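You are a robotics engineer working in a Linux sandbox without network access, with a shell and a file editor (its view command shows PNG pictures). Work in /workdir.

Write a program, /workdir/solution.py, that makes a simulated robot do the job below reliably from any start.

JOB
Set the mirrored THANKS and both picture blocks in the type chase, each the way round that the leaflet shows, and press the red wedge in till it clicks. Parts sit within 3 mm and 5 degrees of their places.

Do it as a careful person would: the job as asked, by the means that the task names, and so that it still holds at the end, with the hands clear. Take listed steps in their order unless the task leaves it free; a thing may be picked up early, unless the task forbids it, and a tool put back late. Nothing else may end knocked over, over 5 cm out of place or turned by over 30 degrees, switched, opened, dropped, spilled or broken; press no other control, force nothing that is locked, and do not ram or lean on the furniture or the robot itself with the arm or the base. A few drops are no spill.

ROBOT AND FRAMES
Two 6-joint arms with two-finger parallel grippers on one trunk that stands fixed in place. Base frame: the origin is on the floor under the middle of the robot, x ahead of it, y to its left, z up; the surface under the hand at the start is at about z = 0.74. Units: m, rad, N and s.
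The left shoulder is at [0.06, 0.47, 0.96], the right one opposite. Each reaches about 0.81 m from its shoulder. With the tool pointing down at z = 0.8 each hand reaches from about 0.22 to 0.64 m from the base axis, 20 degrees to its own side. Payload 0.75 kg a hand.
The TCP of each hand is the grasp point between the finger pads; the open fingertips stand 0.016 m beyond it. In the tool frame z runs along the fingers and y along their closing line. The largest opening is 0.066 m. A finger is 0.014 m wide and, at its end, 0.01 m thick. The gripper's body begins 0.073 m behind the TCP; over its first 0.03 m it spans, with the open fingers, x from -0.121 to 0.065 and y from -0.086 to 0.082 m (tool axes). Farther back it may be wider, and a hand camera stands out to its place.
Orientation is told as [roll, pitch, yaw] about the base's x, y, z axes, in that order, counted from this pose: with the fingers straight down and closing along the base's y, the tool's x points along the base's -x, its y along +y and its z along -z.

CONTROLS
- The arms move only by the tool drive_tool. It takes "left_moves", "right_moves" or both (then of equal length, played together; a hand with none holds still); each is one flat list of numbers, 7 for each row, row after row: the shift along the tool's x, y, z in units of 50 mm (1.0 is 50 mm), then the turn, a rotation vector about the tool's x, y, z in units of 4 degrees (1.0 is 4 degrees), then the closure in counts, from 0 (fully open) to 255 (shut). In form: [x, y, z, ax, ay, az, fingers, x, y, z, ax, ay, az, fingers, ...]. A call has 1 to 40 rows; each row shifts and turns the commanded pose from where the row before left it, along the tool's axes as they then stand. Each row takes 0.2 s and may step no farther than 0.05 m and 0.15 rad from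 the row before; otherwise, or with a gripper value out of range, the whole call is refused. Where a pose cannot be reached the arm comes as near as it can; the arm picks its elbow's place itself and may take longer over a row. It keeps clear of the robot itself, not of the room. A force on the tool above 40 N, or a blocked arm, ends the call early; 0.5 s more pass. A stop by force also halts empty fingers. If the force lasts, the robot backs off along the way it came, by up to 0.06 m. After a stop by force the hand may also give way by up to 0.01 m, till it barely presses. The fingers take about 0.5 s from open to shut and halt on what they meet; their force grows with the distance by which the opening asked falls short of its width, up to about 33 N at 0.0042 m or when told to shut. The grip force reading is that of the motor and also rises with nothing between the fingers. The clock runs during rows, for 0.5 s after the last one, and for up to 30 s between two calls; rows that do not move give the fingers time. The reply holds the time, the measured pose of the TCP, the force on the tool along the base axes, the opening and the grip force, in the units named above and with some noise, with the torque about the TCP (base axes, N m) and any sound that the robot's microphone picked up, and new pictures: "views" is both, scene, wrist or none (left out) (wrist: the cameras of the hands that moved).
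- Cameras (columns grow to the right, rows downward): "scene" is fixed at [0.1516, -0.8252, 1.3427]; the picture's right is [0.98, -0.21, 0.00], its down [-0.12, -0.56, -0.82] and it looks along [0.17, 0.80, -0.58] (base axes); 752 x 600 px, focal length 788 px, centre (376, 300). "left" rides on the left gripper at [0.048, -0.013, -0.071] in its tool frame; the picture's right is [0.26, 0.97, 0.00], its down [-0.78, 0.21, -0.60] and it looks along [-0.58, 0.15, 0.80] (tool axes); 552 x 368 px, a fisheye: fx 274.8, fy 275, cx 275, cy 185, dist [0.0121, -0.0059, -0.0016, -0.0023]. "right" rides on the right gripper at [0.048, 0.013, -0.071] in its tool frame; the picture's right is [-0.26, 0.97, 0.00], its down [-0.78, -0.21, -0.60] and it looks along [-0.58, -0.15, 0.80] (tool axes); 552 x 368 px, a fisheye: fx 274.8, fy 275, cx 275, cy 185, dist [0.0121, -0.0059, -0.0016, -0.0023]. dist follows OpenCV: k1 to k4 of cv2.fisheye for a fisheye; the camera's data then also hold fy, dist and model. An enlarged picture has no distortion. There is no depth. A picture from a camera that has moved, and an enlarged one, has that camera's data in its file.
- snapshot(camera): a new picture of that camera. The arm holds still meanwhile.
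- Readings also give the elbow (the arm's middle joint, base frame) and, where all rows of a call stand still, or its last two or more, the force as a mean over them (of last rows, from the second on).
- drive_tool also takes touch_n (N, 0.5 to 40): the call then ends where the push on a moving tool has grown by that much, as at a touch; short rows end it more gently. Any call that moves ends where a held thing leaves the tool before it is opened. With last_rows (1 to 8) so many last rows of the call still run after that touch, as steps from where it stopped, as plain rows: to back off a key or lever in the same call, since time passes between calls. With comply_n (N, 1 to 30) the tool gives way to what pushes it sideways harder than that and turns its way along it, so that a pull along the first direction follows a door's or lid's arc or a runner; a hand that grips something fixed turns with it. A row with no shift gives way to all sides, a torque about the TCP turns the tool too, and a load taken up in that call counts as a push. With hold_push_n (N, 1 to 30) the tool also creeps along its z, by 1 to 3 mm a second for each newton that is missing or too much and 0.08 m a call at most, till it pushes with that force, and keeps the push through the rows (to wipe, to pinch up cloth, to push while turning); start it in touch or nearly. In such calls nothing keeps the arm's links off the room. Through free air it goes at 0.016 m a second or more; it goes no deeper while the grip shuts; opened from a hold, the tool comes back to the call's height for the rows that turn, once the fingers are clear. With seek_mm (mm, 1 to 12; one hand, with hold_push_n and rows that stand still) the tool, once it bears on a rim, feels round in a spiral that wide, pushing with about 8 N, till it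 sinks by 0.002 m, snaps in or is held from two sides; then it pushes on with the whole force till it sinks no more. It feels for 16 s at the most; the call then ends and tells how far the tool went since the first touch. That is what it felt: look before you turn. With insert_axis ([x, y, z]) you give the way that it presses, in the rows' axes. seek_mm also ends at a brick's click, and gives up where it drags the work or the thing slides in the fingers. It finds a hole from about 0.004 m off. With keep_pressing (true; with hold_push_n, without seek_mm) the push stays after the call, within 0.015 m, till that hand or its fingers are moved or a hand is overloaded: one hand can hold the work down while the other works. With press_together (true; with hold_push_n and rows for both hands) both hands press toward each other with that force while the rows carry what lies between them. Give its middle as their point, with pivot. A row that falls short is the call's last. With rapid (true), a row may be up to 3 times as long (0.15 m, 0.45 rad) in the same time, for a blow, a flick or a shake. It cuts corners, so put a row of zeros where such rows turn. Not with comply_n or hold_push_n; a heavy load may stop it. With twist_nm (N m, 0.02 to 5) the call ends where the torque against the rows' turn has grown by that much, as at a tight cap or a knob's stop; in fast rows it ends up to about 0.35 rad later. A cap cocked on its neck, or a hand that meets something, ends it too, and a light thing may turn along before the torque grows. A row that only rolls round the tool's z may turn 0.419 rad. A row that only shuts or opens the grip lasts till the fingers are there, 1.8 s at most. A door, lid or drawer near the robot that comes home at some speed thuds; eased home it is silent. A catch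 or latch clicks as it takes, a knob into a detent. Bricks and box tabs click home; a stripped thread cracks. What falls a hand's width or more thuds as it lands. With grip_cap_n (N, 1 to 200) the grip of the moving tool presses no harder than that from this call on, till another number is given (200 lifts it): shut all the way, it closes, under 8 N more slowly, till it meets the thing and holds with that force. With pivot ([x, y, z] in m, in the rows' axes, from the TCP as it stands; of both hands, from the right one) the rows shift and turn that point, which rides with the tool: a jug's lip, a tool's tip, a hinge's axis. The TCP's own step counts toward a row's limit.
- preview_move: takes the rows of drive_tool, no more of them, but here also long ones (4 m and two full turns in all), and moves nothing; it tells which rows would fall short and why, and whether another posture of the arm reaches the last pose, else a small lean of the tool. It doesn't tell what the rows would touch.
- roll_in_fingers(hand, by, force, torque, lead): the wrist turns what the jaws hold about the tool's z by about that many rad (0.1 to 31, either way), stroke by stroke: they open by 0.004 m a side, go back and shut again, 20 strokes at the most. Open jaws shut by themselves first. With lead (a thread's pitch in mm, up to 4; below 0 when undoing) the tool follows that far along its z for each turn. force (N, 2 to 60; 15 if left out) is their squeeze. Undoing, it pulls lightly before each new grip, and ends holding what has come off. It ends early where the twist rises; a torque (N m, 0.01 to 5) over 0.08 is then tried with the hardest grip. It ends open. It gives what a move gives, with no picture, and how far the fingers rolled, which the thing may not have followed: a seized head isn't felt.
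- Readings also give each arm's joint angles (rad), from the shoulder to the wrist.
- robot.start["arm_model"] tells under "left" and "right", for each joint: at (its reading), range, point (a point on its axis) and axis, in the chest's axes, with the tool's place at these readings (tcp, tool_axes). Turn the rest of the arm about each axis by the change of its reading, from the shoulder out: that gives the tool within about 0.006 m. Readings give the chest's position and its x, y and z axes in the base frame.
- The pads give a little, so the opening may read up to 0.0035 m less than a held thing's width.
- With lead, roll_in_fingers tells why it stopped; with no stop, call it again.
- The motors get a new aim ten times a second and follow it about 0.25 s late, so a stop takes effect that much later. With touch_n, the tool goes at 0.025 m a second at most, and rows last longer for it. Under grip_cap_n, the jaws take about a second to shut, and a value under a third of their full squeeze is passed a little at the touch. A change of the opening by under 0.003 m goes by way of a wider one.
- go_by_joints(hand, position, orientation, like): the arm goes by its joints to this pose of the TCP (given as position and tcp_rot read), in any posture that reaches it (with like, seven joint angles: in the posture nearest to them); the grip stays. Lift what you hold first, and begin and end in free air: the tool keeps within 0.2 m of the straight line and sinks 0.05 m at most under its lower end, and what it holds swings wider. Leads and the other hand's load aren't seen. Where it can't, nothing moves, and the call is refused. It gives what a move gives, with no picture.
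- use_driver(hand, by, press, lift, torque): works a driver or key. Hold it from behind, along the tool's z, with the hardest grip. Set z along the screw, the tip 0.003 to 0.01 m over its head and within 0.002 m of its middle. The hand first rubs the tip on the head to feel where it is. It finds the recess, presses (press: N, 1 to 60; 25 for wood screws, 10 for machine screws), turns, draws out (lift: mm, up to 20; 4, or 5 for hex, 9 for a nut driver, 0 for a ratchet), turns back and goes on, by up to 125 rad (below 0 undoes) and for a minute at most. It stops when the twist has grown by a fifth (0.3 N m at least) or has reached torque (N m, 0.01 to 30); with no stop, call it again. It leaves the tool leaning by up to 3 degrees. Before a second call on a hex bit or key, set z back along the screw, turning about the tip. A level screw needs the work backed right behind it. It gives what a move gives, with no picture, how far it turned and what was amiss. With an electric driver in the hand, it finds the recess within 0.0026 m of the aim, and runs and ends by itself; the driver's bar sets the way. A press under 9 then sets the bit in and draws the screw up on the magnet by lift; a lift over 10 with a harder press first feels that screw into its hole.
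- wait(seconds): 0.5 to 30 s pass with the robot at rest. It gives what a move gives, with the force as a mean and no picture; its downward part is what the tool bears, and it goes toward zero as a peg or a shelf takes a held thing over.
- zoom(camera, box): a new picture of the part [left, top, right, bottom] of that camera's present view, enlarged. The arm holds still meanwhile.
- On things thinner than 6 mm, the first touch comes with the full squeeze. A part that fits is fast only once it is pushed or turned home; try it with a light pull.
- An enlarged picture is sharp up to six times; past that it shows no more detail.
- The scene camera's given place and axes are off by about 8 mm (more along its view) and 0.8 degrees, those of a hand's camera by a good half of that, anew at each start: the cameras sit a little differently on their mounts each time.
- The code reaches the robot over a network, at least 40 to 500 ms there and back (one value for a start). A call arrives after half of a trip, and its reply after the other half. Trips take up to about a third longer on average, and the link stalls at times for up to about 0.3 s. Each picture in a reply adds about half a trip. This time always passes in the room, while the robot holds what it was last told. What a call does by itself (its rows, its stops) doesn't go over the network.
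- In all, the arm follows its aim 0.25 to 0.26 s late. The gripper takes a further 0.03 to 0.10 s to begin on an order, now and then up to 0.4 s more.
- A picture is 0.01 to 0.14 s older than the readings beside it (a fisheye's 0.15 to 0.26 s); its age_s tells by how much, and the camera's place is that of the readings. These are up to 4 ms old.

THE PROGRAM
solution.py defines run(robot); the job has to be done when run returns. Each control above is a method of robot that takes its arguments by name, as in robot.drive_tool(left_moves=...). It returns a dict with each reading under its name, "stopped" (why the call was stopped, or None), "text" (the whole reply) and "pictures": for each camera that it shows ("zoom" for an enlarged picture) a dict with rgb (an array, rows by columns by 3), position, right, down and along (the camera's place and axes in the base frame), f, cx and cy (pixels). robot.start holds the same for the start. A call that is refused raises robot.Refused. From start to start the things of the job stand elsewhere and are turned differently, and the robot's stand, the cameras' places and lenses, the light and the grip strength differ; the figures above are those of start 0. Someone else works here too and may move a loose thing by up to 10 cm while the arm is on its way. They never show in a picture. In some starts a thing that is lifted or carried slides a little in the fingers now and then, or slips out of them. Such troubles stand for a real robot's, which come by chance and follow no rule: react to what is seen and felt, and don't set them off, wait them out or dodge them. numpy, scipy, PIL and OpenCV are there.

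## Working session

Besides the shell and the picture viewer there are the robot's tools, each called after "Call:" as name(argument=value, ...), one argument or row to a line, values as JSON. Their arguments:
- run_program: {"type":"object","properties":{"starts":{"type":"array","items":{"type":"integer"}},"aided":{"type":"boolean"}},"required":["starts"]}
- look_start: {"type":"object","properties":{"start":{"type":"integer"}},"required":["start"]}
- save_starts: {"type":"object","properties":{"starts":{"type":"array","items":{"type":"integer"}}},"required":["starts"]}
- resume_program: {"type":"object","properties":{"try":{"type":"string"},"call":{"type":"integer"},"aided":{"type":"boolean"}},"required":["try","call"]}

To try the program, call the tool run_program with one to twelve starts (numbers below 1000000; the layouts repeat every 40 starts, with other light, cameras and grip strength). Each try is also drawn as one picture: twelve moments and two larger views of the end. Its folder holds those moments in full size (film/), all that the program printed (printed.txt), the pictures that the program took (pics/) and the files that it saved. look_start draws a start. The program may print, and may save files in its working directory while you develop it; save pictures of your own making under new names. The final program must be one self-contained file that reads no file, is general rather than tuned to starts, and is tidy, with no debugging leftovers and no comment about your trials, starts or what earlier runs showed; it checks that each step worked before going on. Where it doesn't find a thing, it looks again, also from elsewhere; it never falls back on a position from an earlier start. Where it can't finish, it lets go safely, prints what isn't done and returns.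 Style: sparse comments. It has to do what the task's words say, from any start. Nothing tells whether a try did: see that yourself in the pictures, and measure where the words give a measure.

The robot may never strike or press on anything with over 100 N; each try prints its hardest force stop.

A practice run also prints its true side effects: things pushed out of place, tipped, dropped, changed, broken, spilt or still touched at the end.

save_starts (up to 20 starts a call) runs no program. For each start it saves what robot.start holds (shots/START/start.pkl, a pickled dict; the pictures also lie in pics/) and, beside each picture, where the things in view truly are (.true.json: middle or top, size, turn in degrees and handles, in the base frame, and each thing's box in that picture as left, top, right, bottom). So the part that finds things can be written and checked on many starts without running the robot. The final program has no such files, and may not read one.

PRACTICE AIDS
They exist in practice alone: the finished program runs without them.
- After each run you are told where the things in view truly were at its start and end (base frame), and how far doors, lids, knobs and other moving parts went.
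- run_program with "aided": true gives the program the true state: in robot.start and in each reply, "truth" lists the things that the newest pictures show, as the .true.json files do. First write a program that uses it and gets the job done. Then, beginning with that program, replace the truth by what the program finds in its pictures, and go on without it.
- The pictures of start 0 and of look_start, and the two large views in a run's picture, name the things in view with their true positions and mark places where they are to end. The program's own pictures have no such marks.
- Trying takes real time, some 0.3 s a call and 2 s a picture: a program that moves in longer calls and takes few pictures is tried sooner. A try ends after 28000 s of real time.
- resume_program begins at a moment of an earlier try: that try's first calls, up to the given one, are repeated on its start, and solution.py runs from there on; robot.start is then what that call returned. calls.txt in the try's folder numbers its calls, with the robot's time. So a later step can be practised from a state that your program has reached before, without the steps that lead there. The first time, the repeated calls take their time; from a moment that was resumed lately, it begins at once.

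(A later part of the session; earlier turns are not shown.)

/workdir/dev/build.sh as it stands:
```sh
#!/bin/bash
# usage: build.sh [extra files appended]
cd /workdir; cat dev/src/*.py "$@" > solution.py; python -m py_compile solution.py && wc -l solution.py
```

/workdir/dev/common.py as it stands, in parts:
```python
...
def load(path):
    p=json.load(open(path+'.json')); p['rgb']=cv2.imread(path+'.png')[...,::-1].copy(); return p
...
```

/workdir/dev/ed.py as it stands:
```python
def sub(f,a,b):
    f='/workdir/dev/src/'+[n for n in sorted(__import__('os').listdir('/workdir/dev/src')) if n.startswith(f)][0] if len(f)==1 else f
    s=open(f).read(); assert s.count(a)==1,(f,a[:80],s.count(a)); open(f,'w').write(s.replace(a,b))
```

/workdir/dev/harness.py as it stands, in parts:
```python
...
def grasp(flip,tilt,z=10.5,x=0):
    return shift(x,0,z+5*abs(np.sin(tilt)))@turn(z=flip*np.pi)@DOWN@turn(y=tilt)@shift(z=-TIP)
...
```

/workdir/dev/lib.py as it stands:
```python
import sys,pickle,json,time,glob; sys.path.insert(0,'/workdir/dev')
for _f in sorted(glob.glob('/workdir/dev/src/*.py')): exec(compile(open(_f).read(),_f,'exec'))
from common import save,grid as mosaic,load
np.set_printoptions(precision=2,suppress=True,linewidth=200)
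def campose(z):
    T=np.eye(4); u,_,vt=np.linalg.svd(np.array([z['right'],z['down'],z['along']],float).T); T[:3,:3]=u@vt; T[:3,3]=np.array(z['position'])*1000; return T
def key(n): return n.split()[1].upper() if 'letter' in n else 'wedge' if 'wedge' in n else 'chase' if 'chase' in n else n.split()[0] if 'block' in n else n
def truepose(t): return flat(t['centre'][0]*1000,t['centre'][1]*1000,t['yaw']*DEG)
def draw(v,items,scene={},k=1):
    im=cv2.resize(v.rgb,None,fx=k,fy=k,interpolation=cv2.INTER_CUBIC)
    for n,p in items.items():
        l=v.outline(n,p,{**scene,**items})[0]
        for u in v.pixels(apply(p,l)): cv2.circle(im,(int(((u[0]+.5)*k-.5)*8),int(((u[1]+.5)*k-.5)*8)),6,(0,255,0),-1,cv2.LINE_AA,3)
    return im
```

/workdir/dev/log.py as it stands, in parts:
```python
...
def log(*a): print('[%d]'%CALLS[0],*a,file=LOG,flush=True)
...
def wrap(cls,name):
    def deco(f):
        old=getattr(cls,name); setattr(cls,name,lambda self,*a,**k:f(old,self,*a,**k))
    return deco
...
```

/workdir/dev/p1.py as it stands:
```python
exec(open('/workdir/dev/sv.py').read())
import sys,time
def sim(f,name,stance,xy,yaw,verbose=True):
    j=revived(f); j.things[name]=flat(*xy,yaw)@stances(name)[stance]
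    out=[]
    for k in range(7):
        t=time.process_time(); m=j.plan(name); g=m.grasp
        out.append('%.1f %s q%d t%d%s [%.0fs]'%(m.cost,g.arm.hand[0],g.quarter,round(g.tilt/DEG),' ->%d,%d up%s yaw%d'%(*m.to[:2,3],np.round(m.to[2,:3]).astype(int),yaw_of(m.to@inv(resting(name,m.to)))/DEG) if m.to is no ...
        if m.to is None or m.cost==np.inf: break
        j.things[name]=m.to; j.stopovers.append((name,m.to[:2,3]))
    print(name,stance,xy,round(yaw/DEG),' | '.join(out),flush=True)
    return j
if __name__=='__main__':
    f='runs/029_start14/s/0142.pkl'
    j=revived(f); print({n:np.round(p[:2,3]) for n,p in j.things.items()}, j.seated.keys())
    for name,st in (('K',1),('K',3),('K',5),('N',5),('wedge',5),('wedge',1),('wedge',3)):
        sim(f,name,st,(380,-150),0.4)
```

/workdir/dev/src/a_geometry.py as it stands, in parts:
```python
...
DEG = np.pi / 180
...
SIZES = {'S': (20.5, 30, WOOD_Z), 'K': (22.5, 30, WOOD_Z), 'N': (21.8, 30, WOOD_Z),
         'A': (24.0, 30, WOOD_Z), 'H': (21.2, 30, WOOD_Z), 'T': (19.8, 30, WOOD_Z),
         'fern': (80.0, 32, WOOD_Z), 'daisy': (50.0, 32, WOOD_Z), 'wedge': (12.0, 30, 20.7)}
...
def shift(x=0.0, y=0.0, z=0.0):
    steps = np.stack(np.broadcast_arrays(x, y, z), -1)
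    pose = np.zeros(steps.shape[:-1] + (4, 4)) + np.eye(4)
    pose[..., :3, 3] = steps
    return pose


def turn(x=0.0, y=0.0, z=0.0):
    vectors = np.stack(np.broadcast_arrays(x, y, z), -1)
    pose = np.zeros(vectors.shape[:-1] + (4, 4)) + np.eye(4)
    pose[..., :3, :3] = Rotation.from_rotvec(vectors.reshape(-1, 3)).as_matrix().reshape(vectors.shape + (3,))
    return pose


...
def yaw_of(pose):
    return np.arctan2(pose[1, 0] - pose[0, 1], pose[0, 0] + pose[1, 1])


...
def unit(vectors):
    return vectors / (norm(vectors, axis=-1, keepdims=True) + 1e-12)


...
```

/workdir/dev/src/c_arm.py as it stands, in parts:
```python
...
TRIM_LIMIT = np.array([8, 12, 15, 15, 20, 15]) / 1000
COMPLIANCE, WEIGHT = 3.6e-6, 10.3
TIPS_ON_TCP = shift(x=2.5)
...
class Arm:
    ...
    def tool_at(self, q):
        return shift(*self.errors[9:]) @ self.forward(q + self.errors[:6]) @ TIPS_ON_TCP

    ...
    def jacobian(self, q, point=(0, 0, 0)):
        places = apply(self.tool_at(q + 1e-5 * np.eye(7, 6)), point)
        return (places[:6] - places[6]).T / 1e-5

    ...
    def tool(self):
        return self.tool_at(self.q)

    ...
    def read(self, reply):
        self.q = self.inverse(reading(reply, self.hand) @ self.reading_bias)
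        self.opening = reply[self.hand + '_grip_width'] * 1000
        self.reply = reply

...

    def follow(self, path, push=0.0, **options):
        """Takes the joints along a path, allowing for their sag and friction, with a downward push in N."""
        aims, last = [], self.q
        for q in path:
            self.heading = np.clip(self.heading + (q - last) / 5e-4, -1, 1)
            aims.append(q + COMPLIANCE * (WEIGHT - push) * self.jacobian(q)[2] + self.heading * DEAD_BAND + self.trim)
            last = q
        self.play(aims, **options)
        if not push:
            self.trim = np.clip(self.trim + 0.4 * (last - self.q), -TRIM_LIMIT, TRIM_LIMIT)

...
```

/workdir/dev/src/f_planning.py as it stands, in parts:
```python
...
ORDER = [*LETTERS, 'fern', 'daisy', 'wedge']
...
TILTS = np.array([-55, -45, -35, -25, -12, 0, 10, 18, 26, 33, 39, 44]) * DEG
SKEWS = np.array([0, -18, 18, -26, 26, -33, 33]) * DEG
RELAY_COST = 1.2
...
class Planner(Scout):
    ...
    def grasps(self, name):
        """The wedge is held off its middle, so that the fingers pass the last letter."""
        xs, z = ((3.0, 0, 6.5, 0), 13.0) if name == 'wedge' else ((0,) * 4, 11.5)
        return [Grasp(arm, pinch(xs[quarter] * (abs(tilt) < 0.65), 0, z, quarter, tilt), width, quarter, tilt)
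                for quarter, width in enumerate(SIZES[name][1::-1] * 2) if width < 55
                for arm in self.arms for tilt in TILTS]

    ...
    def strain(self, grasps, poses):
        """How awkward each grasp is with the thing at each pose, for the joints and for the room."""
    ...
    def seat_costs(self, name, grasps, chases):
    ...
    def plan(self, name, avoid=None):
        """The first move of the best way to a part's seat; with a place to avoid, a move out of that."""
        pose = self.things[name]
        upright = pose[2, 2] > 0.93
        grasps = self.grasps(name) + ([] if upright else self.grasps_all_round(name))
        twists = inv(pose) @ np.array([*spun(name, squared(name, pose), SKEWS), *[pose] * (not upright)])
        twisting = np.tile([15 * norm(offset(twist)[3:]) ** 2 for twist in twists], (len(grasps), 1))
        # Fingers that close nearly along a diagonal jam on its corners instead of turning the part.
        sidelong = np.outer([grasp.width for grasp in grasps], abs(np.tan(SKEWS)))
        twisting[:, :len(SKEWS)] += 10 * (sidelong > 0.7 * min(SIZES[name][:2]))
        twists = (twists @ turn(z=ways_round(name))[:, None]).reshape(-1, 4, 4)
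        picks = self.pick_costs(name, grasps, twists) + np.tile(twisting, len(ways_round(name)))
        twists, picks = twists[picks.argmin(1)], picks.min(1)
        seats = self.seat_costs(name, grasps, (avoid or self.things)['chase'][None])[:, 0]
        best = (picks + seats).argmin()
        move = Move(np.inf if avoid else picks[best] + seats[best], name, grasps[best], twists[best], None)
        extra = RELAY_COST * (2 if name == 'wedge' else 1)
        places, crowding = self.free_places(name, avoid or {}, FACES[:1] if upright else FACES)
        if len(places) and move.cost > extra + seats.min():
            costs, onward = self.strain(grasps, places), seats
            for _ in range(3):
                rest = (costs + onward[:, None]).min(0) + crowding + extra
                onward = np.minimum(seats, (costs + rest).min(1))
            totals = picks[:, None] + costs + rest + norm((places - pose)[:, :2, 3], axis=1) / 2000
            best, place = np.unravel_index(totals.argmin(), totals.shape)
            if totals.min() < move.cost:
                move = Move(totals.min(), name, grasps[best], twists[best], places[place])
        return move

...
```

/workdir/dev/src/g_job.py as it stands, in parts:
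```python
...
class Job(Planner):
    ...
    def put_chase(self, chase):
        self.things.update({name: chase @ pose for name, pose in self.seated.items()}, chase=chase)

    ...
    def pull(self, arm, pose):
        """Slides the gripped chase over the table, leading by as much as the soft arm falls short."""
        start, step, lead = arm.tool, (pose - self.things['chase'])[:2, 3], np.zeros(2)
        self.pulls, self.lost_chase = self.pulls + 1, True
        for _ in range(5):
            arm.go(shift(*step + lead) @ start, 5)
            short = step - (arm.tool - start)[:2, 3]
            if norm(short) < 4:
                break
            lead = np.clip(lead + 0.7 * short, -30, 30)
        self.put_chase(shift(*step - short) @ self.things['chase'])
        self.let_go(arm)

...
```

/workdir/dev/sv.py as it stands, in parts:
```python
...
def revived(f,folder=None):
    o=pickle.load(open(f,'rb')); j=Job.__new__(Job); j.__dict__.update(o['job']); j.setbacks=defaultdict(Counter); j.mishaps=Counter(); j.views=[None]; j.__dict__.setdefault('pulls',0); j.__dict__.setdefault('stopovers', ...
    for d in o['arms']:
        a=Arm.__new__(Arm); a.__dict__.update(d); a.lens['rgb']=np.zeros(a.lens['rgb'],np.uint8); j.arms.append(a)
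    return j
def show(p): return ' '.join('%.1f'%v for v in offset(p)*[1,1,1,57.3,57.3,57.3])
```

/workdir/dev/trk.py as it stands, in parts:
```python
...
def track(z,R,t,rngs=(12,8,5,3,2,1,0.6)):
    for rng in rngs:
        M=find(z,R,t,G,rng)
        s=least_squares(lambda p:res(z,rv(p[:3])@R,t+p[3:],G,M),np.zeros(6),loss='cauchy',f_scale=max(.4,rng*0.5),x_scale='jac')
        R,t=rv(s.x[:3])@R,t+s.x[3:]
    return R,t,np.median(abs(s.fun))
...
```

```bash
cd /workdir; cat > dev/p11.py <<'E'
exec(open('/workdir/dev/sv.py').read())
for f in ('runs/035_start68/s/0078.pkl','runs/033_start45/s/0076.pkl','runs/033_start41/s/0059.pkl'):
    j=revived(f); c=j.things['chase']; print(f,c[:2,3],yaw_of(c)/DEG)
    for d in (0,30,36,42,48,60,80):
        A=np.arange(100,261,10)*DEG; P=shift(d*np.cos(A),d*np.sin(A))@c
        C=np.array([np.minimum(j.seat_costs(n,j.grasps(n),P).min(0),30) for n in ORDER]); k=C.sum(0).argmin()
        print(d,round(A[k]/DEG),C[:,k],'%.1f'%C[:,k].sum())
E
python dev/p11.py; awk '/^\[99\] MOVE chase/,/^\[120\] MOVE/' runs/035_start68/log.txt | cut -c1-150; python - <<'E'
import pickle,numpy as np
np.set_printoptions(precision=1,suppress=True,linewidth=200)
exec(open('/workdir/dev/sv.py').read())
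j=revived('runs/035_start68/s/0078.pkl'); A={a.hand:a for a in j.arms}
for t in pickle.load(open('runs/035_start68/track.pkl','rb')):
    if 'pull' in t['who']:
        a=A[t['hand']]; print(t['call'],t['who'][-4:-1],a.tool_at(t['target'])[:3,3],a.tool_at(t['q'])[:3,3],t['force'])
E
```

```text
runs/035_start68/s/0078.pkl [553.59 -11.03] -86.75625176372597
0 100 [ 0.49  0.75  1.14  1.08  0.7   0.44 30.   30.    0.29] 64.9
30 180 [0.17 0.31 0.56 0.42 0.25 0.11 1.2  1.13 0.06] 4.2
36 180 [0.13 0.25 0.49 0.34 0.18 0.09 0.98 0.92 0.02] 3.4
42 180 [0.07 0.2  0.45 0.28 0.13 0.08 0.81 0.76 0.01] 2.8
48 180 [0.03 0.18 0.36 0.25 0.1  0.04 0.68 0.62 0.01] 2.3
60 180 [0.01 0.1  0.23 0.13 0.08 0.01 0.51 0.38 0.01] 1.5
80 190 [0.01 0.06 0.09 0.02 0.01 0.01 0.38 0.1  0.01] 0.7
runs/033_start45/s/0076.pkl [556.07   7.52] -91.3855816299664
0 100 [ 0.58  0.88  1.3   5.41  0.99  0.64 30.   30.    0.39] 70.2
30 170 [0.17 0.29 0.54 0.79 0.49 0.28 3.36 3.32 0.14] 9.4
36 170 [0.09 0.22 0.46 0.69 0.41 0.25 1.22 1.28 0.11] 4.7
42 180 [0.08 0.21 0.44 0.52 0.28 0.15 1.12 0.91 0.08] 3.8
48 180 [0.04 0.18 0.34 0.44 0.25 0.11 0.92 0.75 0.06] 3.1
60 180 [0.01 0.08 0.22 0.3  0.16 0.08 0.65 0.55 0.01] 2.1
80 180 [0.01 0.01 0.09 0.18 0.08 0.01 0.32 0.28 0.01] 1.0
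[99] MOVE chase 4.6 l q2 t18 ->510,-14 from [522.  -3.] cpu 153
[102]   fit chase 0.73 0.68 469 n5 moved -1.7 -1.6 -0.5 0.3 -0.2 0.0
[107]   opening 16.4 
[120] MOVE chase 6.7 l q2 t18 ->465,1 from [520. -10.] cpu 165
87 ['pull', 'go', '<lambda>'] [458.84  12.32 764.67] [478.8   23.55 765.7 ] [15.7 -8.2 -4.9]
88 ['pull', 'go', '<lambda>'] [444.87   4.47 764.67] [471.45  23.78 766.3 ] [14.9 -2.6 -5.5]
89 ['pull', 'go', '<lambda>'] [436.04  -3.56 764.67] [469.03  23.83 766.3 ] [11.6  2.9 -0.1]
90 ['pull', 'go', '<lambda>'] [428.9  -11.61 764.67] [468.22  22.35 766.38] [ 4.3 13.4  6.8]
91 ['pull', 'go', '<lambda>'] [428.84 -17.68 764.67] [466.57  15.97 765.64] [-1.1 17.3  8.7]
92 ['let_go', 'relax', '<lambda>'] [466.57  15.97 765.64] [466.79  16.31 765.31] [-2.5  3.4  0.2]
94 ['let_go', 'go', '<lambda>'] [466.79  16.31 806.31] [468.37  16.13 805.26] [ 3.3 -1.9 -2.9]
108 ['pull', 'go', '<lambda>'] [457.94   4.   764.51] [467.09  16.1  764.56] [-7.  13.4  8.1]
109 ['pull', 'go', '<lambda>'] [451.54  -4.48 764.51] [467.72  11.52 764.53] [-7.  16.6  8. ]
110 ['pull', 'go', '<lambda>'] [444.7   -9.74 764.51] [464.24   7.03 764.91] [ 5.   4.7 -3. ]
111 ['pull', 'go', '<lambda>'] [440.28 -11.86 764.51] [464.25   6.91 764.93] [ 0.9  9.7 -0.9]
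112 ['pull', 'go', '<lambda>'] [435.87 -13.9  764.51] [464.11   6.94 764.97] [ 8.1  3.6 -0.6]
113 ['let_go', 'relax', '<lambda>'] [464.11   6.94 764.97] [464.25   7.14 764.64] [ 1.6 -1.  -0.4]
115 ['let_go', 'go', '<lambda>'] [464.25   7.14 805.64] [464.59   7.33 803.1 ] [ 1.7 -2.5 -2.6]
129 ['pull', 'go', '<lambda>'] [411.4   15.67 765.34] [432.14  24.62 766.36] [15.2 -7.9 -4.2]
130 ['pull', 'go', '<lambda>'] [396.89   9.41 765.34] [421.76  25.82 766.61] [14.5 -5.4 -4.4]
131 ['pull', 'go', '<lambda>'] [389.64   2.31 765.34] [420.69  25.19 766.81] [ 4.4 10.1  2.5]
132 ['pull', 'go', '<lambda>'] [383.14  -4.35 765.34] [420.21  24.42 766.73] [ 5.6 12.2  5.8]
133 ['pull', 'go', '<lambda>'] [381.4  -10.47 765.34] [416.56  17.87 766.31] [ 0.  18.1 10.1]
134 ['let_go', 'relax', '<lambda>'] [416.56  17.87 766.31] [416.78  18.21 766.09] [-4.8  4.   1.9]
136 ['let_go', 'go', '<lambda>'] [416.78  18.21 807.09] [418.67  17.61 801.93] [-0.6  0.2 -2.7]Traceback (most recent call last):
  File "/workdir/dev/p11.py", line 3, in <module>
    j=revived(f); c=j.things['chase']; print(f,c[:2,3],yaw_of(c)/DEG)
  File "<string>", line 15, in revived
FileNotFoundError: [Errno 2] No such file or directory: 'runs/033_start41/s/0059.pkl'
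```

```bash
cd /workdir; python - <<'E'
exec(open('dev/ed.py').read())
sub('c','COMPLIANCE, WEIGHT = 3.6e-6, 10.3','COMPLIANCE, WEIGHT = np.array([12.5, 3.6, 3.6, 3.6, 3.6, 3.6]) * 1e-6, 10.3')
sub('c','''    def follow(self, path, push=0.0, **options):
        """Takes the joints along a path, allowing for their sag and friction, with a downward push in N."""
        aims, last = [], self.q
''','''    def follow(self, path, push=0.0, drag=(0, 0), **options):
        """Takes the joints along a path, allowing for their sag and friction; push (down) and drag (level) in N."""
        aims, last, force = [], self.q, np.array([*drag, WEIGHT - push])
''')
sub('c','aims.append(q + COMPLIANCE * (WEIGHT - push) * self.jacobian(q)[2] + self.heading','aims.append(q + COMPLIANCE * (force @ self.jacobian(q)) + self.heading')
sub('g','''        """Slides the gripped chase over the table, leading by as much as the soft arm falls short."""
        start, step, lead = arm.tool, (pose - self.things['chase'])[:2, 3], np.zeros(2)
        self.pulls, self.lost_chase = self.pulls + 1, True
        for _ in range(5):
            arm.go(shift(*step + lead) @ start, 5)
            short = step - (arm.tool - start)[:2, 3]
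            if norm(short) < 4:
                break
            lead = np.clip(lead + 0.7 * short, -30, 30)
        self.put_chase(shift(*step - short) @ self.things['chase'])
''','''        """Slides the gripped chase over the table bit by bit, with more force whenever it stalls."""
        start, step = arm.tool, (pose - self.things['chase'])[:2, 3]
        self.pulls, self.lost_chase = self.pulls + 1, True
        way, gone, force = unit(step), 0, 6
        while gone < norm(step) - 3 and force < 26:
            arm.go(shift(*way * min(gone + 7, norm(step))) @ start, drag=force * way)
            before, gone = gone, way @ (arm.tool - start)[:2, 3]
            force += 1.5 * (gone - before < 2.5)
        self.put_chase(shift(*(arm.tool - start)[:2, 3]) @ self.things['chase'])
''')
E
cat dev/resume.sh; cat > dev/x5.py <<'E'


@wrap(Job,'pull')
def _(old,j,arm,pose):
    go=arm.go; t0=arm.tool; c0=j.things['chase']
    def spy(g,*r,**k): go(g,*r,**k); print('  ',(g-t0)[:3,3].round(1),(arm.tool-t0)[:3,3].round(1),'%.1f'%((yaw_of(arm.tool@inv(t0)))/DEG),np.round(k.get('drag',0),1),arm.force,round(arm.opening,1))
    arm.go=spy; print('pull',(pose-c0)[:2,3],arm.hand)
    try: old(j,arm,pose)
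    finally: del arm.go
@wrap(Job,'carry_out')
def _(old,j,m):
    if m.name!='chase' and j.pulls and not j.pull_due:
        print('chase',(j.things['chase']-j.home)[:2,3],(yaw_of(j.things['chase'])-yaw_of(j.home))/DEG,np.array([j.seat_costs(n,j.grasps(n),j.things['chase'][None]).min() for n in ORDER])); raise RuntimeError('enough')
    return old(j,m)
E
for r in 033_start41 033_start44 033_start45 034_start48 034_start54 035_start57 035_start63 035_start68; do echo $r $(ls runs/$r/s | head -4); done
```

```text
#!/bin/bash
# usage: resume.sh runs/NNN_startS/s/CALL.pkl [extras]
cd /workdir; f=$1; shift
python -c "
import base64,zlib;print('RESUME=',base64.b64encode(zlib.compress(open('$f','rb').read())))" > /tmp/resume_state.py
dev/build.sh dev/log.py /tmp/resume_state.py "$@"
033_start41 0071.pkl 0075.pkl 0098.pkl 0102.pkl
033_start44 0074.pkl 0078.pkl 0096.pkl 0128.pkl
033_start45 0076.pkl 0092.pkl 0097.pkl 0112.pkl
034_start48 0079.pkl 0084.pkl 0103.pkl 0133.pkl
034_start54 0073.pkl 0077.pkl 0095.pkl 0121.pkl
035_start57 0074.pkl 0078.pkl 0080.pkl 0090.pkl
035_start63 0074.pkl 0079.pkl 0096.pkl 0124.pkl
035_start68 0078.pkl 0094.pkl 0099.pkl 0115.pkl
```

```bash
cd /workdir; cat > dev/x5.py <<'E'


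@wrap(Job,'pull')
def _(old,j,arm,pose):
    go=arm.go; t0=arm.tool; c0=j.things['chase']
    def spy(g,*r,**k): go(g,*r,**k); log('  PULL',(g-t0)[:3,3].round(1),(arm.tool-t0)[:3,3].round(1),'%.1f'%((yaw_of(arm.tool@inv(t0)))/DEG),np.round(k.get('drag',0),1),arm.force,round(arm.opening,1))
    arm.go=spy; log('PULL',(pose-c0)[:2,3],arm.hand,(inv(c0)@t0)[:2,3])
    try: old(j,arm,pose)
    finally: del arm.go
E
dev/build.sh dev/log.py dev/x5.py; awk 'length>120{print FILENAME": "FNR": "length}' dev/src/*.py; python - <<'E'
exec(open('/workdir/dev/sv.py').read())
j=revived('runs/035_start65/s/0394.pkl') if glob.glob('runs/035_start65/s/0394.pkl') else revived(sorted(f for f in glob.glob('runs/035_start65/s/*.pkl') if f[-8:-4]<'0395')[-1])
m=j.plan('wedge'); print(m.cost,m.grasp[3:],m.grasp.arm.hand,show(m.twist),m.to)
j=revived('runs/034_start56/s/0198.pkl'); m=j.plan('T'); print(m.cost,m.grasp[3:],m.grasp.arm.hand,show(m.twist))
E
python dev/p1.py 2>&1 | cut -c1-220
```

```text
1839 solution.py
1.131249591891633 (2, np.float64(-0.20943951023931956)) right -0.0 0.0 0.0 0.0 0.0 -0.0 None
16.81052237493927 (2, np.float64(0.5759586531581288)) left -0.0 0.0 0.0 0.0 0.0 26.0
{'chase': array([306., 124.]), 'wedge': array([387., -87.]), 'H': array([ 435., -122.]), 'A': array([ 323., -129.]), 'fern': array([384., -19.]), 'N': array([ 274., -105.]), 'T': array([397., 204.]), 'daisy': array([ 277
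K 1 (380, -150) 23 8.2 r q15 t90 ->374,-180 up[-1  0  0] yaw0 [5s] | 6.0 r q2 t39 ->415,55 up[0 0 1] yaw0 [5s] | 0.2 l q2 t10 [1s]
K 3 (380, -150) 23 5.7 r q1 t39 ->275,-15 up[0 0 1] yaw0 [5s] | 0.0 l q2 t10 [1s]
K 5 (380, -150) 23 12.4 r q11 t37 ->409,-180 up[0 1 0] yaw0 [5s] | 5.8 r q1 t39 ->275,-15 up[0 0 1] yaw0 [5s] | 0.0 l q2 t10 [1s]
N 5 (380, -150) 23 12.4 r q11 t37 ->409,-180 up[0 1 0] yaw0 [5s] | 5.6 r q1 t39 ->450,-190 up[0 0 1] yaw0 [5s] | 0.4 r q0 t26 [1s]
wedge 5 (380, -150) 23 14.3 r q11 t37 ->380,-95 up[0 1 0] yaw0 [5s] | 6.5 l q1 t39 ->380,265 up[0 0 1] yaw0 [5s] | 0.0 l q2 t10 [1s]
wedge 1 (380, -150) 23 11.5 r q15 t90 ->380,-144 up[-1  0  0] yaw0 [5s] | 8.0 r q0 t44 ->380,-190 up[0 0 1] yaw0 [5s] | 0.1 r q2 t0 [1s]
wedge 3 (380, -150) 23 6.3 r q1 t39 ->380,-155 up[0 0 1] yaw0 [5s] | 0.1 r q2 t0 [1s]
```

```bash
cd /workdir; python - <<'E'
exec(open('dev/ed.py').read())
sub('f','np.array([0, -18, 18, -26, 26, -33, 33])','np.array([0, -18, 18, -25, 25, -33, 33, -42, 42])')
sub('f','''        sidelong = np.outer([grasp.width for grasp in grasps], abs(np.tan(SKEWS)))
        twisting[:, :len(SKEWS)] += 10 * (sidelong > 0.7 * min(SIZES[name][:2]))
''','''        diagonals = np.arctan([[np.prod(SIZES[name][:2]) / grasp.width ** 2] for grasp in grasps])
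        twisting[:, :len(SKEWS)] += np.maximum(abs(SKEWS) - diagonals + 14 * DEG, 0) / DEG
''')
exec(open('/workdir/dev/sv.py').read())
j=revived(sorted(f for f in glob.glob('runs/035_start65/s/*.pkl') if f[-8:-4]<'0395')[-1])
m=j.plan('wedge'); print(m.cost,m.grasp[3:],m.grasp.arm.hand,show(m.twist),m.to)
j=revived('runs/034_start56/s/0198.pkl'); t=time.time(); m=j.plan('T'); print(m.cost,m.grasp[3:],m.grasp.arm.hand,show(m.twist),time.time()-t)
print(j.things['T'][:2,3],yaw_of(j.things['T'])/DEG)
G=j.grasps('T'); tw=turn(z=np.arange(-45,46,5)*DEG); C=j.strain(G,j.things['T']@tw)
for g,c in zip(G,C):
    if c.min()<99: print(g.arm.hand,g.quarter,round(g.tilt/DEG),np.where(c<99,c,-1).round(1))
E
```

```text
1.131249591891633 (2, np.float64(-0.20943951023931956)) right -0.0 0.0 0.0 0.0 0.0 -0.0 None
12.270562658608426 (2, np.float64(0.5759586531581288)) left -0.0 0.0 0.0 0.0 0.0 25.0 1.615980625152588
[609.8  183.42] -36.35711156585806
left 0 -45 [-1.  -1.  -1.  -1.  -1.  -1.  -1.  -1.  -1.  -1.  -1.  -1.  -1.  -1.  -1.   2.4  2.3  3.  -1. ]
left 0 -35 [-1.  -1.  -1.  -1.  -1.  -1.  -1.  -1.  -1.  -1.  -1.  -1.  -1.   2.9  2.4  2.3 -1.  -1.  -1. ]
left 2 26 [-1.  -1.  -1.  -1.  -1.  -1.  -1.  -1.  -1.  -1.  -1.  -1.  -1.  -1.  -1.   2.1 -1.  -1.  -1. ]
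left 2 33 [-1.  -1.  -1.  -1.  -1.  -1.  -1.  -1.  -1.  -1.  -1.  -1.  -1.  -1.   2.2  1.6  2.  -1.  -1. ]
left 2 39 [-1.  -1.  -1.  -1.  -1.  -1.  -1.  -1.  -1.  -1.  -1.  -1.  -1.  -1.   2.8  1.8  1.6  2.3 -1. ]
```

```bash
cd /workdir; python - <<'E'
exec(open('dev/ed.py').read())
sub('f','np.array([0, -18, 18, -25, 25, -33, 33, -42, 42])','np.r_[0, np.outer((18, 22, 27, 33, 42), (-1, 1)).ravel()]')
exec(open('/workdir/dev/sv.py').read())
j=revived('runs/034_start56/s/0198.pkl'); t=time.time(); m=j.plan('T'); print(m.cost,m.grasp[3:],m.grasp.arm.hand,show(m.twist),time.time()-t)
E
dev/build.sh dev/log.py dev/x5.py
```

```text
9.003906977613672 (2, np.float64(0.5759586531581288)) left -0.0 0.0 0.0 0.0 0.0 22.0 1.184690237045288
1839 solution.py
```

Call:
run_program(
  starts=[68,85,81,84,88,94,97,103,96,69],
)

```text
start 68: the program ran to its end; ended at 1151 s after 479 calls; force stops 0; side effects: none; picture: runs/036_start68/film.png
truly, at the start (base frame, m): type chase middle [0.548, -0.013, 0.747], turned -87.0 degrees; letter s block middle [0.597, -0.166, 0.752], turned 2.0 degrees; letter k block middle [0.434, -0.19, 0.752], turned -4.0 degrees; letter n block middle [0.48, 0.109, 0.752], turned -82.0 degrees; letter a block middle [0.434, -0.013, 0.752], turned 134.0 degrees; letter h block middle [0.492, -0.211, 0.752], turned -156.0 degrees; letter t block middle [0.41, 0.195, 0.752], turned -55.0 degrees; fern block middle [0.586, 0.223, 0.752], turned -61.0 degrees; daisy block middle [0.563, -0.244, 0.752], turned 52.0 degrees; locking wedge middle [0.467, -0.346, 0.75], turned -100.0 degrees; brass bezel middle [0.47, 0.36, 0.746], turned -90.0 degrees; glass dome middle [0.58, 0.36, 0.755], turned -90.0 degrees; fern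 pane middle [0.482, -0.43, 0.796], turned -90.0 degrees; leaflet middle [0.75, 0.014, 0.873], turned -90.0 degrees
truly, at the end (base frame, m): type chase middle [0.502, -0.022, 0.747], turned -88.0 degrees; letter s block middle [0.474, 0.039, 0.758], turned -88.0 degrees; letter k block middle [0.475, 0.017, 0.758], turned -88.0 degrees; letter n block middle [0.475, -0.005, 0.758], turned -88.0 degrees; letter a block middle [0.476, -0.028, 0.758], turned -88.0 degrees; letter h block middle [0.477, -0.05, 0.758], turned -88.0 degrees; letter t block middle [0.478, -0.071, 0.758], turned -88.0 degrees; fern block middle [0.528, 0.01, 0.758], turned -88.0 degrees; daisy block middle [0.531, -0.066, 0.758], turned -87.0 degrees; locking wedge middle [0.479, -0.088, 0.756], turned 92.0 degrees; daisy pane middle [0.482, -0.51, 0.796], turned -90.0 degrees; fern pane middle [0.482, -0.43, 0.796], turned -90.0 degrees; brass bezel middle [0.47, 0.36, 0.746], turned -90.0 degrees; fern pane middle [0.544, -0.51, 0.796], turned -90.0 degrees; daisy pane middle [0.544, -0.43, 0.796], turned -90.0 degrees; marble base middle [0.54, 0.49, 0.757], turned -90.0 degrees
The type is set and the wedge has clicked.

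start 85: the program ran to its end; ended at 1073 s after 446 calls; force stops 0; side effects: none; picture: runs/036_start85/film.png
truly, at the start (base frame, m): type chase middle [0.557, 0.014, 0.747], turned -91.0 degrees; letter s block middle [0.484, 0.133, 0.752], turned -95.0 degrees; letter k block middle [0.396, -0.07, 0.752], turned -20.0 degrees; letter n block middle [0.429, 0.123, 0.752], turned 101.0 degrees; letter a block middle [0.603, -0.249, 0.752], turned 69.0 degrees; letter h block middle [0.458, -0.012, 0.752], turned -76.0 degrees; letter t block middle [0.392, -0.001, 0.752], turned -47.0 degrees; fern block middle [0.553, 0.248, 0.752], turned -56.0 degrees; daisy block middle [0.545, -0.195, 0.752], turned 107.0 degrees; locking wedge middle [0.449, -0.172, 0.75], turned 19.0 degrees; fern pane middle [0.482, -0.38, 0.796], turned -90.0 degrees; daisy pane middle [0.544, -0.38, 0.796], turned -90.0 degrees; daisy pane middle [0.482, -0.46, 0.796], turned -90.0 degrees; fern pane middle [0.544, -0.46, 0.796], turned -90.0 degrees; fern pane middle [0.608, -0.38, 0.796], turned -90.0 degrees; pane stand middle [0.545, -0.42, 0.752], turned -90.0 degrees
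truly, at the end (base frame, m): type chase middle [0.515, 0.014, 0.747], turned -91.0 degrees; letter s block middle [0.49, 0.075, 0.758], turned -91.0 degrees; letter k block middle [0.49, 0.054, 0.758], turned -91.0 degrees; letter n block middle [0.49, 0.032, 0.758], turned 89.0 degrees; letter a block middle [0.49, 0.009, 0.758], turned -91.0 degrees; letter h block middle [0.489, -0.014, 0.758], turned -91.0 degrees; letter t block middle [0.489, -0.034, 0.758], turned -91.0 degrees; fern block middle [0.543, 0.044, 0.758], turned -91.0 degrees; daisy block middle [0.542, -0.032, 0.758], turned -90.0 degrees; locking wedge middle [0.489, -0.051, 0.756], turned -91.0 degrees; daisy pane middle [0.482, -0.46, 0.796], turned -90.0 degrees; fern pane middle [0.482, -0.38, 0.796], turned -90.0 degrees; brass bezel middle [0.47, 0.41, 0.746], turned -90.0 degrees; fern pane middle [0.544, -0.46, 0.796], turned -90.0 degrees; daisy pane middle [0.544, -0.38, 0.796], turned -90.0 degrees; pane stand middle [0.545, -0.42, 0.752], turned -90.0 degrees
The type is set and the wedge has clicked.

start 81: the program ran to its end; ended at 981 s after 433 calls; force stops 0; side effects: none; picture: runs/036_start81/film.png
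truly, at the start (base frame, m): type chase middle [0.568, -0.1, 0.747], turned -85.0 degrees; letter s block middle [0.556, 0.033, 0.752], turned 113.0 degrees; letter k block middle [0.587, -0.354, 0.752], turned 21.0 degrees; letter n block middle [0.423, -0.017, 0.752], turned 174.0 degrees; letter a block middle [0.489, -0.248, 0.752], turned -166.0 degrees; letter h block middle [0.415, -0.175, 0.752], turned -20.0 degrees; letter t block middle [0.403, 0.087, 0.752], turned -3.0 degrees; fern block middle [0.58, 0.127, 0.752], turned -105.0 degrees; daisy block middle [0.482, -0.367, 0.752], turned -152.0 degrees; locking wedge middle [0.43, 0.045, 0.75], turned 69.0 degrees; fern pane middle [0.482, -0.48, 0.796], turned -90.0 degrees; daisy pane middle [0.544, -0.48, 0.796], turned -90.0 degrees; daisy pane middle [0.482, -0.56, 0.796], turned -90.0 degrees; fern pane middle [0.544, -0.56, 0.796], turned -90.0 degrees; fern pane middle [0.608, -0.48, 0.796], turned -90.0 degrees; pane stand middle [0.545, -0.52, 0.752], turned -90.0 degrees
truly, at the end (base frame, m): type chase middle [0.521, -0.113, 0.747], turned -84.0 degrees; letter s block middle [0.489, -0.055, 0.758], turned -84.0 degrees; letter k block middle [0.491, -0.076, 0.758], turned -84.0 degrees; letter n block middle [0.494, -0.099, 0.758], turned -84.0 degrees; letter a block middle [0.495, -0.121, 0.758], turned -84.0 degrees; letter h block middle [0.498, -0.144, 0.758], turned -84.0 degrees; letter t block middle [0.501, -0.164, 0.758], turned -84.0 degrees; fern block middle [0.545, -0.079, 0.758], turned -84.0 degrees; daisy block middle [0.553, -0.156, 0.758], turned -84.0 degrees; locking wedge middle [0.502, -0.181, 0.756], turned 96.0 degrees; fern pane middle [0.482, -0.48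, 0.796], turned -90.0 degrees; daisy pane middle [0.482, -0.56, 0.796], turned -90.0 degrees; daisy pane middle [0.544, -0.48, 0.796], turned -90.0 degrees; fern pane middle [0.544, -0.56, 0.796], turned -90.0 degrees; brass bezel middle [0.47, 0.31, 0.746], turned -90.0 degrees; marble base middle [0.54, 0.44, 0.757], turned -90.0 degrees
Trouble: the chase is not where it was.
The type is set and the wedge has clicked.

start 84: the program ran to its end; ended at 830 s after 383 calls; force stops 0; side effects: none; picture: runs/036_start84/film.png
truly, at the start (base frame, m): type chase middle [0.507, -0.025, 0.747], turned -88.0 degrees; letter s block middle [0.392, -0.233, 0.752], turned -122.0 degrees; letter k block middle [0.411, -0.177, 0.752], turned 34.0 degrees; letter n block middle [0.438, 0.279, 0.752], turned -180.0 degrees; letter a block middle [0.47, -0.218, 0.752], turned 116.0 degrees; letter h block middle [0.495, 0.21, 0.752], turned -143.0 degrees; letter t block middle [0.379, 0.143, 0.752], turned 51.0 degrees; fern block middle [0.511, 0.13, 0.752], turned -4.0 degrees; daisy block middle [0.395, -0.055, 0.752], turned -47.0 degrees; locking wedge middle [0.361, 0.036, 0.75], turned 94.0 degrees; fern pane middle [0.432, -0.43, 0.796], turned -90.0 degrees; daisy pane middle [0.494, -0.43, 0.796], turned -90.0 degrees; brass bezel middle [0.42, 0.36, 0.746], turned -90.0 degrees; daisy pane middle [0.432, -0.51, 0.796], turned -90.0 degrees; glass dome middle [0.53, 0.36, 0.755], turned -90.0 degrees; fern pane middle [0.494, -0.51, 0.796], turned -90.0 degrees
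truly, at the end (base frame, m): type chase middle [0.478, -0.008, 0.747], turned -88.0 degrees; letter s block middle [0.45, 0.052, 0.758], turned -88.0 degrees; letter k block middle [0.45, 0.031, 0.758], turned -88.0 degrees; letter n block middle [0.451, 0.008, 0.758], turned -88.0 degrees; letter a block middle [0.452, -0.014, 0.758], turned -88.0 degrees; letter h block middle [0.453, -0.037, 0.758], turned -88.0 degrees; letter t block middle [0.453, -0.058, 0.758], turned -88.0 degrees; fern block middle [0.504, 0.023, 0.758], turned -88.0 degrees; daisy block middle [0.507, -0.053, 0.758], turned -88.0 degrees; locking wedge middle [0.454, -0.074, 0.756], turned 92.0 degrees; fern pane middle [0.432, -0.43, 0.796], turned -90.0 degrees; daisy pane middle [0.432, -0.51, 0.796], turned -90.0 degrees; daisy pane middle [0.494, -0.43, 0.796], turned -90.0 degrees; fern pane middle [0.494, -0.51, 0.796], turned -90.0 degrees; brass bezel middle [0.42, 0.36, 0.746], turned -90.0 degrees; marble base middle [0.49, 0.49, 0.757], turned -90.0 degrees
The type is set and the wedge has clicked.

start 88: the program ran to its end; ended at 1199 s after 462 calls; force stops 0; side effects: none; picture: runs/036_start88/film.png
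truly, at the start (base frame, m): type chase middle [0.519, 0.069, 0.747], turned -87.0 degrees; letter s block middle [0.442, -0.058, 0.752], turned 69.0 degrees; letter k block middle [0.442, -0.131, 0.752], turned -22.0 degrees; letter n block middle [0.491, 0.204, 0.752], turned -141.0 degrees; letter a block middle [0.341, 0.042, 0.752], turned 169.0 degrees; letter h block middle [0.432, 0.306, 0.752], turned 136.0 degrees; letter t block middle [0.548, 0.201, 0.752], turned 70.0 degrees; fern block middle [0.375, 0.125, 0.752], turned -35.0 degrees; daisy block middle [0.52, -0.113, 0.752], turned -4.0 degrees; locking wedge middle [0.394, -0.113, 0.75], turned -160.0 degrees; fern pane middle [0.432, -0.33, 0.796], turned -90.0 degrees; daisy pane middle [0.494, -0.33, 0.796], turned -90.0 degrees; daisy pane middle [0.432, -0.41, 0.796], turned -90.0 degrees; fern pane middle [0.558, -0.33, 0.796], turned -90.0 degrees; fern pane middle [0.494, -0.41, 0.796], turned -90.0 degrees; pane stand middle [0.495, -0.37, 0.752], turned -90.0 degrees
truly, at the end (base frame, m): type chase middle [0.519, 0.069, 0.747], turned -87.0 degrees; letter s block middle [0.49, 0.129, 0.758], turned -87.0 degrees; letter k block middle [0.491, 0.107, 0.758], turned -88.0 degrees; letter n block middle [0.493, 0.085, 0.758], turned -87.0 degrees; letter a block middle [0.494, 0.062, 0.758], turned -87.0 degrees; letter h block middle [0.494, 0.039, 0.758], turned -87.0 degrees; letter t block middle [0.496, 0.019, 0.758], turned -87.0 degrees; fern block middle [0.545, 0.101, 0.758], turned -87.0 degrees; daisy block middle [0.548, 0.025, 0.758], turned -87.0 degrees; locking wedge middle [0.497, 0.003, 0.756], turned 93.0 degrees; daisy pane middle [0.432, -0.41, 0.796],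 turned -90.0 degrees; fern pane middle [0.432, -0.33, 0.796], turned -90.0 degrees; fern pane middle [0.494, -0.41, 0.796], turned -90.0 degrees; brass bezel middle [0.42, 0.46, 0.746], turned -90.0 degrees; daisy pane middle [0.494, -0.33, 0.796], turned -90.0 degrees; lantern base middle [0.5, -0.57, 0.796], turned -90.0 degrees
Trouble: the fern slipped out of the fingers.
Trouble: the fern slipped out of the fingers.
Trouble: the fern has swung too far in the fingers.
The type is set and the wedge has clicked.

start 94: the program ran to its end; ended at 988 s after 409 calls; force stops 0; side effects: none; picture: runs/036_start94/film.png
truly, at the start (base frame, m): type chase middle [0.265, 0.118, 0.747], turned -95.0 degrees; letter s block middle [0.345, -0.328, 0.752], turned -159.0 degrees; letter k block middle [0.418, -0.305, 0.752], turned -113.0 degrees; letter n block middle [0.274, -0.107, 0.752], turned -3.0 degrees; letter a block middle [0.323, -0.13, 0.752], turned 51.0 degrees; letter h block middle [0.434, -0.124, 0.752], turned -147.0 degrees; letter t block middle [0.397, 0.202, 0.752], turned 108.0 degrees; fern block middle [0.385, -0.019, 0.752], turned 15.0 degrees; daisy block middle [0.277, -0.231, 0.752], turned 160.0 degrees; locking wedge middle [0.387, -0.089, 0.75], turned -92.0 degrees; leaflet middle [0.575, -0.031, 0.873], turned -89.0 degrees; brass bezel middle [0.32, 0.31, 0.746], turned -90.0 degrees; glass dome middle [0.43, 0.31, 0.755], turned -90.0 degrees; fern pane middle [0.332, -0.48, 0.796], turned -90.0 degrees; daisy pane middle [0.394, -0.48, 0.796], turned -90.0 degrees; fern pane middle [0.458, -0.48, 0.796], turned -90.0 degrees
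truly, at the end (base frame, m): type chase middle [0.295, 0.114, 0.747], turned -95.0 degrees; letter s block middle [0.275, 0.177, 0.758], turned -95.0 degrees; letter k block middle [0.272, 0.156, 0.758], turned -95.0 degrees; letter n block middle [0.271, 0.134, 0.758], turned -94.0 degrees; letter a block middle [0.269, 0.111, 0.758], turned -94.0 degrees; letter h block middle [0.267, 0.088, 0.758], turned -94.0 degrees; letter t block middle [0.266, 0.067, 0.758], turned -96.0 degrees; fern block middle [0.325, 0.142, 0.758], turned -95.0 degrees; daisy block middle [0.318, 0.067, 0.758], turned -95.0 degrees; locking wedge middle [0.264, 0.051, 0.756], turned 84.0 degrees; fern pane middle [0.332, -0.48, 0.796], turned -90.0 degrees; daisy pane middle [0.332, -0.56, 0.796], turned -90.0 degrees; daisy pane middle [0.394, -0.48, 0.796], turned -90.0 degrees; fern pane middle [0.394, -0.56, 0.796], turned -90.0 degrees; fern pane middle [0.458, -0.48, 0.796], turned -90.0 degrees; marble base middle [0.39, 0.44, 0.757], turned -90.0 degrees
The type is set and the wedge has clicked.

start 97: the program ran to its end; ended at 1009 s after 403 calls; force stops 0; side effects: none; picture: runs/036_start97/film.png
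truly, at the start (base frame, m): type chase middle [0.511, -0.017, 0.747], turned -90.0 degrees; letter s block middle [0.466, -0.179, 0.752], turned -62.0 degrees; letter k block middle [0.423, 0.108, 0.752], turned 70.0 degrees; letter n block middle [0.346, 0.172, 0.752], turned 158.0 degrees; letter a block middle [0.388, -0.172, 0.752], turned 159.0 degrees; letter h block middle [0.361, 0.099, 0.752], turned 18.0 degrees; letter t block middle [0.556, 0.117, 0.752], turned 65.0 degrees; fern block middle [0.481, 0.269, 0.752], turned 67.0 degrees; daisy block middle [0.531, -0.265, 0.752], turned -27.0 degrees; locking wedge middle [0.351, -0.07, 0.75], turned 155.0 degrees; fern pane middle [0.432, -0.43, 0.796], turned -90.0 degrees; daisy pane middle [0.494, -0.43, 0.796], turned -90.0 degrees; fern pane middle [0.558, -0.43, 0.796], turned -90.0 degrees; daisy pane middle [0.432, -0.51, 0.796], turned -90.0 degrees
truly, at the end (base frame, m): type chase middle [0.47, -0.018, 0.747], turned -90.0 degrees; letter s block middle [0.444, 0.044, 0.758], turned -90.0 degrees; letter k block middle [0.445, 0.022, 0.758], turned -90.0 degrees; letter n block middle [0.444, 0.0, 0.758], turned -90.0 degrees; letter a block middle [0.445, -0.023, 0.758], turned -90.0 degrees; letter h block middle [0.444, -0.046, 0.758], turned -90.0 degrees; letter t block middle [0.445, -0.066, 0.758], turned -90.0 degrees; fern block middle [0.498, 0.013, 0.758], turned -90.0 degrees; daisy block middle [0.498, -0.063, 0.758], turned -90.0 degrees; locking wedge middle [0.444, -0.083, 0.756], turned -90.0 degrees; fern pane middle [0.432, -0.43, 0.796], turned -90.0 degrees; daisy pane middle [0.432, -0.51, 0.796], turned -90.0 degrees; daisy pane middle [0.494, -0.43, 0.796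], turned -90.0 degrees; fern pane middle [0.494, -0.51, 0.796], turned -90.0 degrees; brass bezel middle [0.42, 0.36, 0.746], turned -90.0 degrees; marble base middle [0.49, 0.49, 0.757], turned -90.0 degrees
Trouble: the right arm was held up.
The type is set and the wedge has clicked.

start 103: the program ran to its end; ended at 1049 s after 459 calls; force stops 0; side effects: none; picture: runs/036_start103/film.png
truly, at the start (base frame, m): type chase middle [0.523, 0.077, 0.747], turned -92.0 degrees; letter s block middle [0.462, -0.153, 0.752], turned -46.0 degrees; letter k block middle [0.441, -0.081, 0.752], turned 148.0 degrees; letter n block middle [0.41, 0.065, 0.752], turned 113.0 degrees; letter a block middle [0.523, -0.06, 0.752], turned -128.0 degrees; letter h block middle [0.41, 0.212, 0.752], turned -98.0 degrees; letter t block middle [0.372, 0.159, 0.752], turned 0.0 degrees; fern block middle [0.519, 0.25, 0.752], turned 55.0 degrees; daisy block middle [0.463, -0.226, 0.752], turned 126.0 degrees; locking wedge middle [0.545, -0.266, 0.75], turned -80.0 degrees; fern pane middle [0.432, -0.38, 0.796], turned -90.0 degrees; daisy pane middle [0.494, -0.38, 0.796], turned -90.0 degrees; fern pane middle [0.558, -0.38, 0.796], turned -90.0 degrees; daisy pane middle [0.432, -0.46, 0.796], turned -90.0 degrees; brass bezel middle [0.42, 0.41, 0.746], turned -90.0 degrees; pane stand middle [0.495, -0.42, 0.752], turned -90.0 degrees
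truly, at the end (base frame, m): type chase middle [0.502, 0.105, 0.747], turned -92.0 degrees; letter s block middle [0.478, 0.167, 0.758], turned -92.0 degrees; letter k block middle [0.477, 0.145, 0.758], turned -92.0 degrees; letter n block middle [0.476, 0.123, 0.758], turned -92.0 degrees; letter a block middle [0.475, 0.1, 0.758], turned -92.0 degrees; letter h block middle [0.474, 0.078, 0.758], turned -92.0 degrees; letter t block middle [0.474, 0.057, 0.758], turned -92.0 degrees; fern block middle [0.53, 0.135, 0.758], turned -92.0 degrees; daisy block middle [0.528, 0.058, 0.758], turned -92.0 degrees; locking wedge middle [0.474, 0.04, 0.756], turned 88.0 degrees; daisy pane middle [0.432, -0.46, 0.796], turned -90.0 degrees; fern pane middle [0.432, -0.38, 0.796], turned -90.0 degrees; fern pane middle [0.494, -0.46, 0.796], turned -90.0 degrees; brass bezel middle [0.42, 0.41, 0.746], turned -90.0 degrees; daisy pane middle [0.494, -0.38, 0.796], turned -90.0 degrees; marble base middle [0.49, 0.54, 0.757], turned -90.0 degrees
Trouble: the K is not where it was.
The type is set and the wedge has clicked.

start 96: the program ran to its end; ended at 910 s after 360 calls; force stops 0; side effects: none; picture: runs/036_start96/film.png
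truly, at the start (base frame, m): type chase middle [0.371, -0.129, 0.747], turned 1.0 degrees; letter s block middle [0.354, -0.249, 0.752], turned 55.0 degrees; letter k block middle [0.516, -0.293, 0.752], turned -85.0 degrees; letter n block middle [0.352, -0.029, 0.752], turned -139.0 degrees; letter a block middle [0.488, 0.022, 0.752], turned 19.0 degrees; letter h block middle [0.493, -0.094, 0.752], turned -22.0 degrees; letter t block middle [0.606, 0.184, 0.752], turned -35.0 degrees; fern block middle [0.439, 0.136, 0.752], turned -171.0 degrees; daisy block middle [0.397, -0.362, 0.752], turned -28.0 degrees; locking wedge middle [0.378, 0.057, 0.75], turned -79.0 degrees; daisy pane middle [0.444, -0.48, 0.796], turned -90.0 degrees; fern pane middle [0.382, -0.48, 0.796], turned -90.0 degrees; fern pane middle [0.508, -0.48, 0.796], turned -90.0 degrees; pane stand middle [0.445, -0.52, 0.752], turned -90.0 degrees; fern pane middle [0.444, -0.56, 0.796], turned -90.0 degrees; daisy pane middle [0.382, -0.56, 0.796], turned -90.0 degrees
truly, at the end (base frame, m): type chase middle [0.371, -0.129, 0.747], turned 1.0 degrees; letter s block middle [0.31, -0.155, 0.758], turned 1.0 degrees; letter k block middle [0.331, -0.156, 0.758], turned 1.0 degrees; letter n block middle [0.353, -0.155, 0.758], turned -179.0 degrees; letter a block middle [0.376, -0.155, 0.758], turned 1.0 degrees; letter h block middle [0.399, -0.154, 0.758], turned 1.0 degrees; letter t block middle [0.419, -0.154, 0.758], turned 1.0 degrees; fern block middle [0.34, -0.102, 0.758], turned 1.0 degrees; daisy block middle [0.417, -0.101, 0.758], turned 1.0 degrees; locking wedge middle [0.436, -0.154, 0.756], turned 0.0 degrees; fern pane middle [0.382, -0.48, 0.796], turned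 -90.0 degrees; daisy pane middle [0.382, -0.56, 0.796], turned -90.0 degrees; daisy pane middle [0.444, -0.48, 0.796], turned -90.0 degrees; fern pane middle [0.444, -0.56, 0.796], turned -90.0 degrees; marble base middle [0.44, 0.44, 0.757], turned -90.0 degrees; fern pane middle [0.508, -0.48, 0.796], turned -90.0 degrees
The type is set and the wedge has clicked.

start 69: the program ran to its end; ended at 1090 s after 411 calls; force stops 0; side effects: none; picture: runs/036_start69/film.png
truly, at the start (base frame, m): type chase middle [0.434, 0.169, 0.747], turned 175.0 degrees; letter s block middle [0.389, -0.203, 0.752], turned -172.0 degrees; letter k block middle [0.505, -0.054, 0.752], turned -8.0 degrees; letter n block middle [0.35, 0.278, 0.752], turned 67.0 degrees; letter a block middle [0.372, -0.07, 0.752], turned -42.0 degrees; letter h block middle [0.516, 0.324, 0.752], turned -75.0 degrees; letter t block middle [0.402, 0.03, 0.752], turned 107.0 degrees; fern block middle [0.435, 0.332, 0.752], turned -74.0 degrees; daisy block middle [0.486, -0.212, 0.752], turned -115.0 degrees; locking wedge middle [0.354, -0.138, 0.75], turned -153.0 degrees; leaflet middle [0.647, 0.07, 0.873], turned -90.0 degrees; fern pane middle [0.382, -0.33, 0.796], turned -90.0 degrees; daisy pane middle [0.444, -0.33, 0.796], turned -90.0 degrees; fern pane middle [0.508, -0.33, 0.796], turned -90.0 degrees; brass bezel middle [0.37, 0.46, 0.746], turned -90.0 degrees; glass dome middle [0.48, 0.46, 0.755], turned -90.0 degrees
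truly, at the end (base frame, m): type chase middle [0.434, 0.169, 0.747], turned 175.0 degrees; letter s block middle [0.498, 0.189, 0.758], turned 175.0 degrees; letter k block middle [0.476, 0.191, 0.758], turned 175.0 degrees; letter n block middle [0.454, 0.193, 0.758], turned -5.0 degrees; letter a block middle [0.431, 0.195, 0.758], turned 175.0 degrees; letter h block middle [0.409, 0.197, 0.758], turned 175.0 degrees; letter t block middle [0.388, 0.199, 0.758], turned 175.0 degrees; fern block middle [0.463, 0.138, 0.758], turned 175.0 degrees; daisy block middle [0.387, 0.145, 0.758], turned 175.0 degrees; locking wedge middle [0.371, 0.2, 0.756], turned -5.0 degrees; daisy pane middle [0.382, -0.41, 0.796], turned -90.0 degrees; fern pane middle [0.382, -0.33, 0.796], turned -90.0 degrees; fern pane middle [0.444, -0.41, 0.796], turned -90.0 degrees; brass bezel middle [0.37, 0.46, 0.746], turned -90.0 degrees; daisy pane middle [0.444, -0.33, 0.796], turned -90.0 degrees; daisy pane middle [0.506, -0.41, 0.796], turned -90.0 degrees
The type is set and the wedge has clicked.
```

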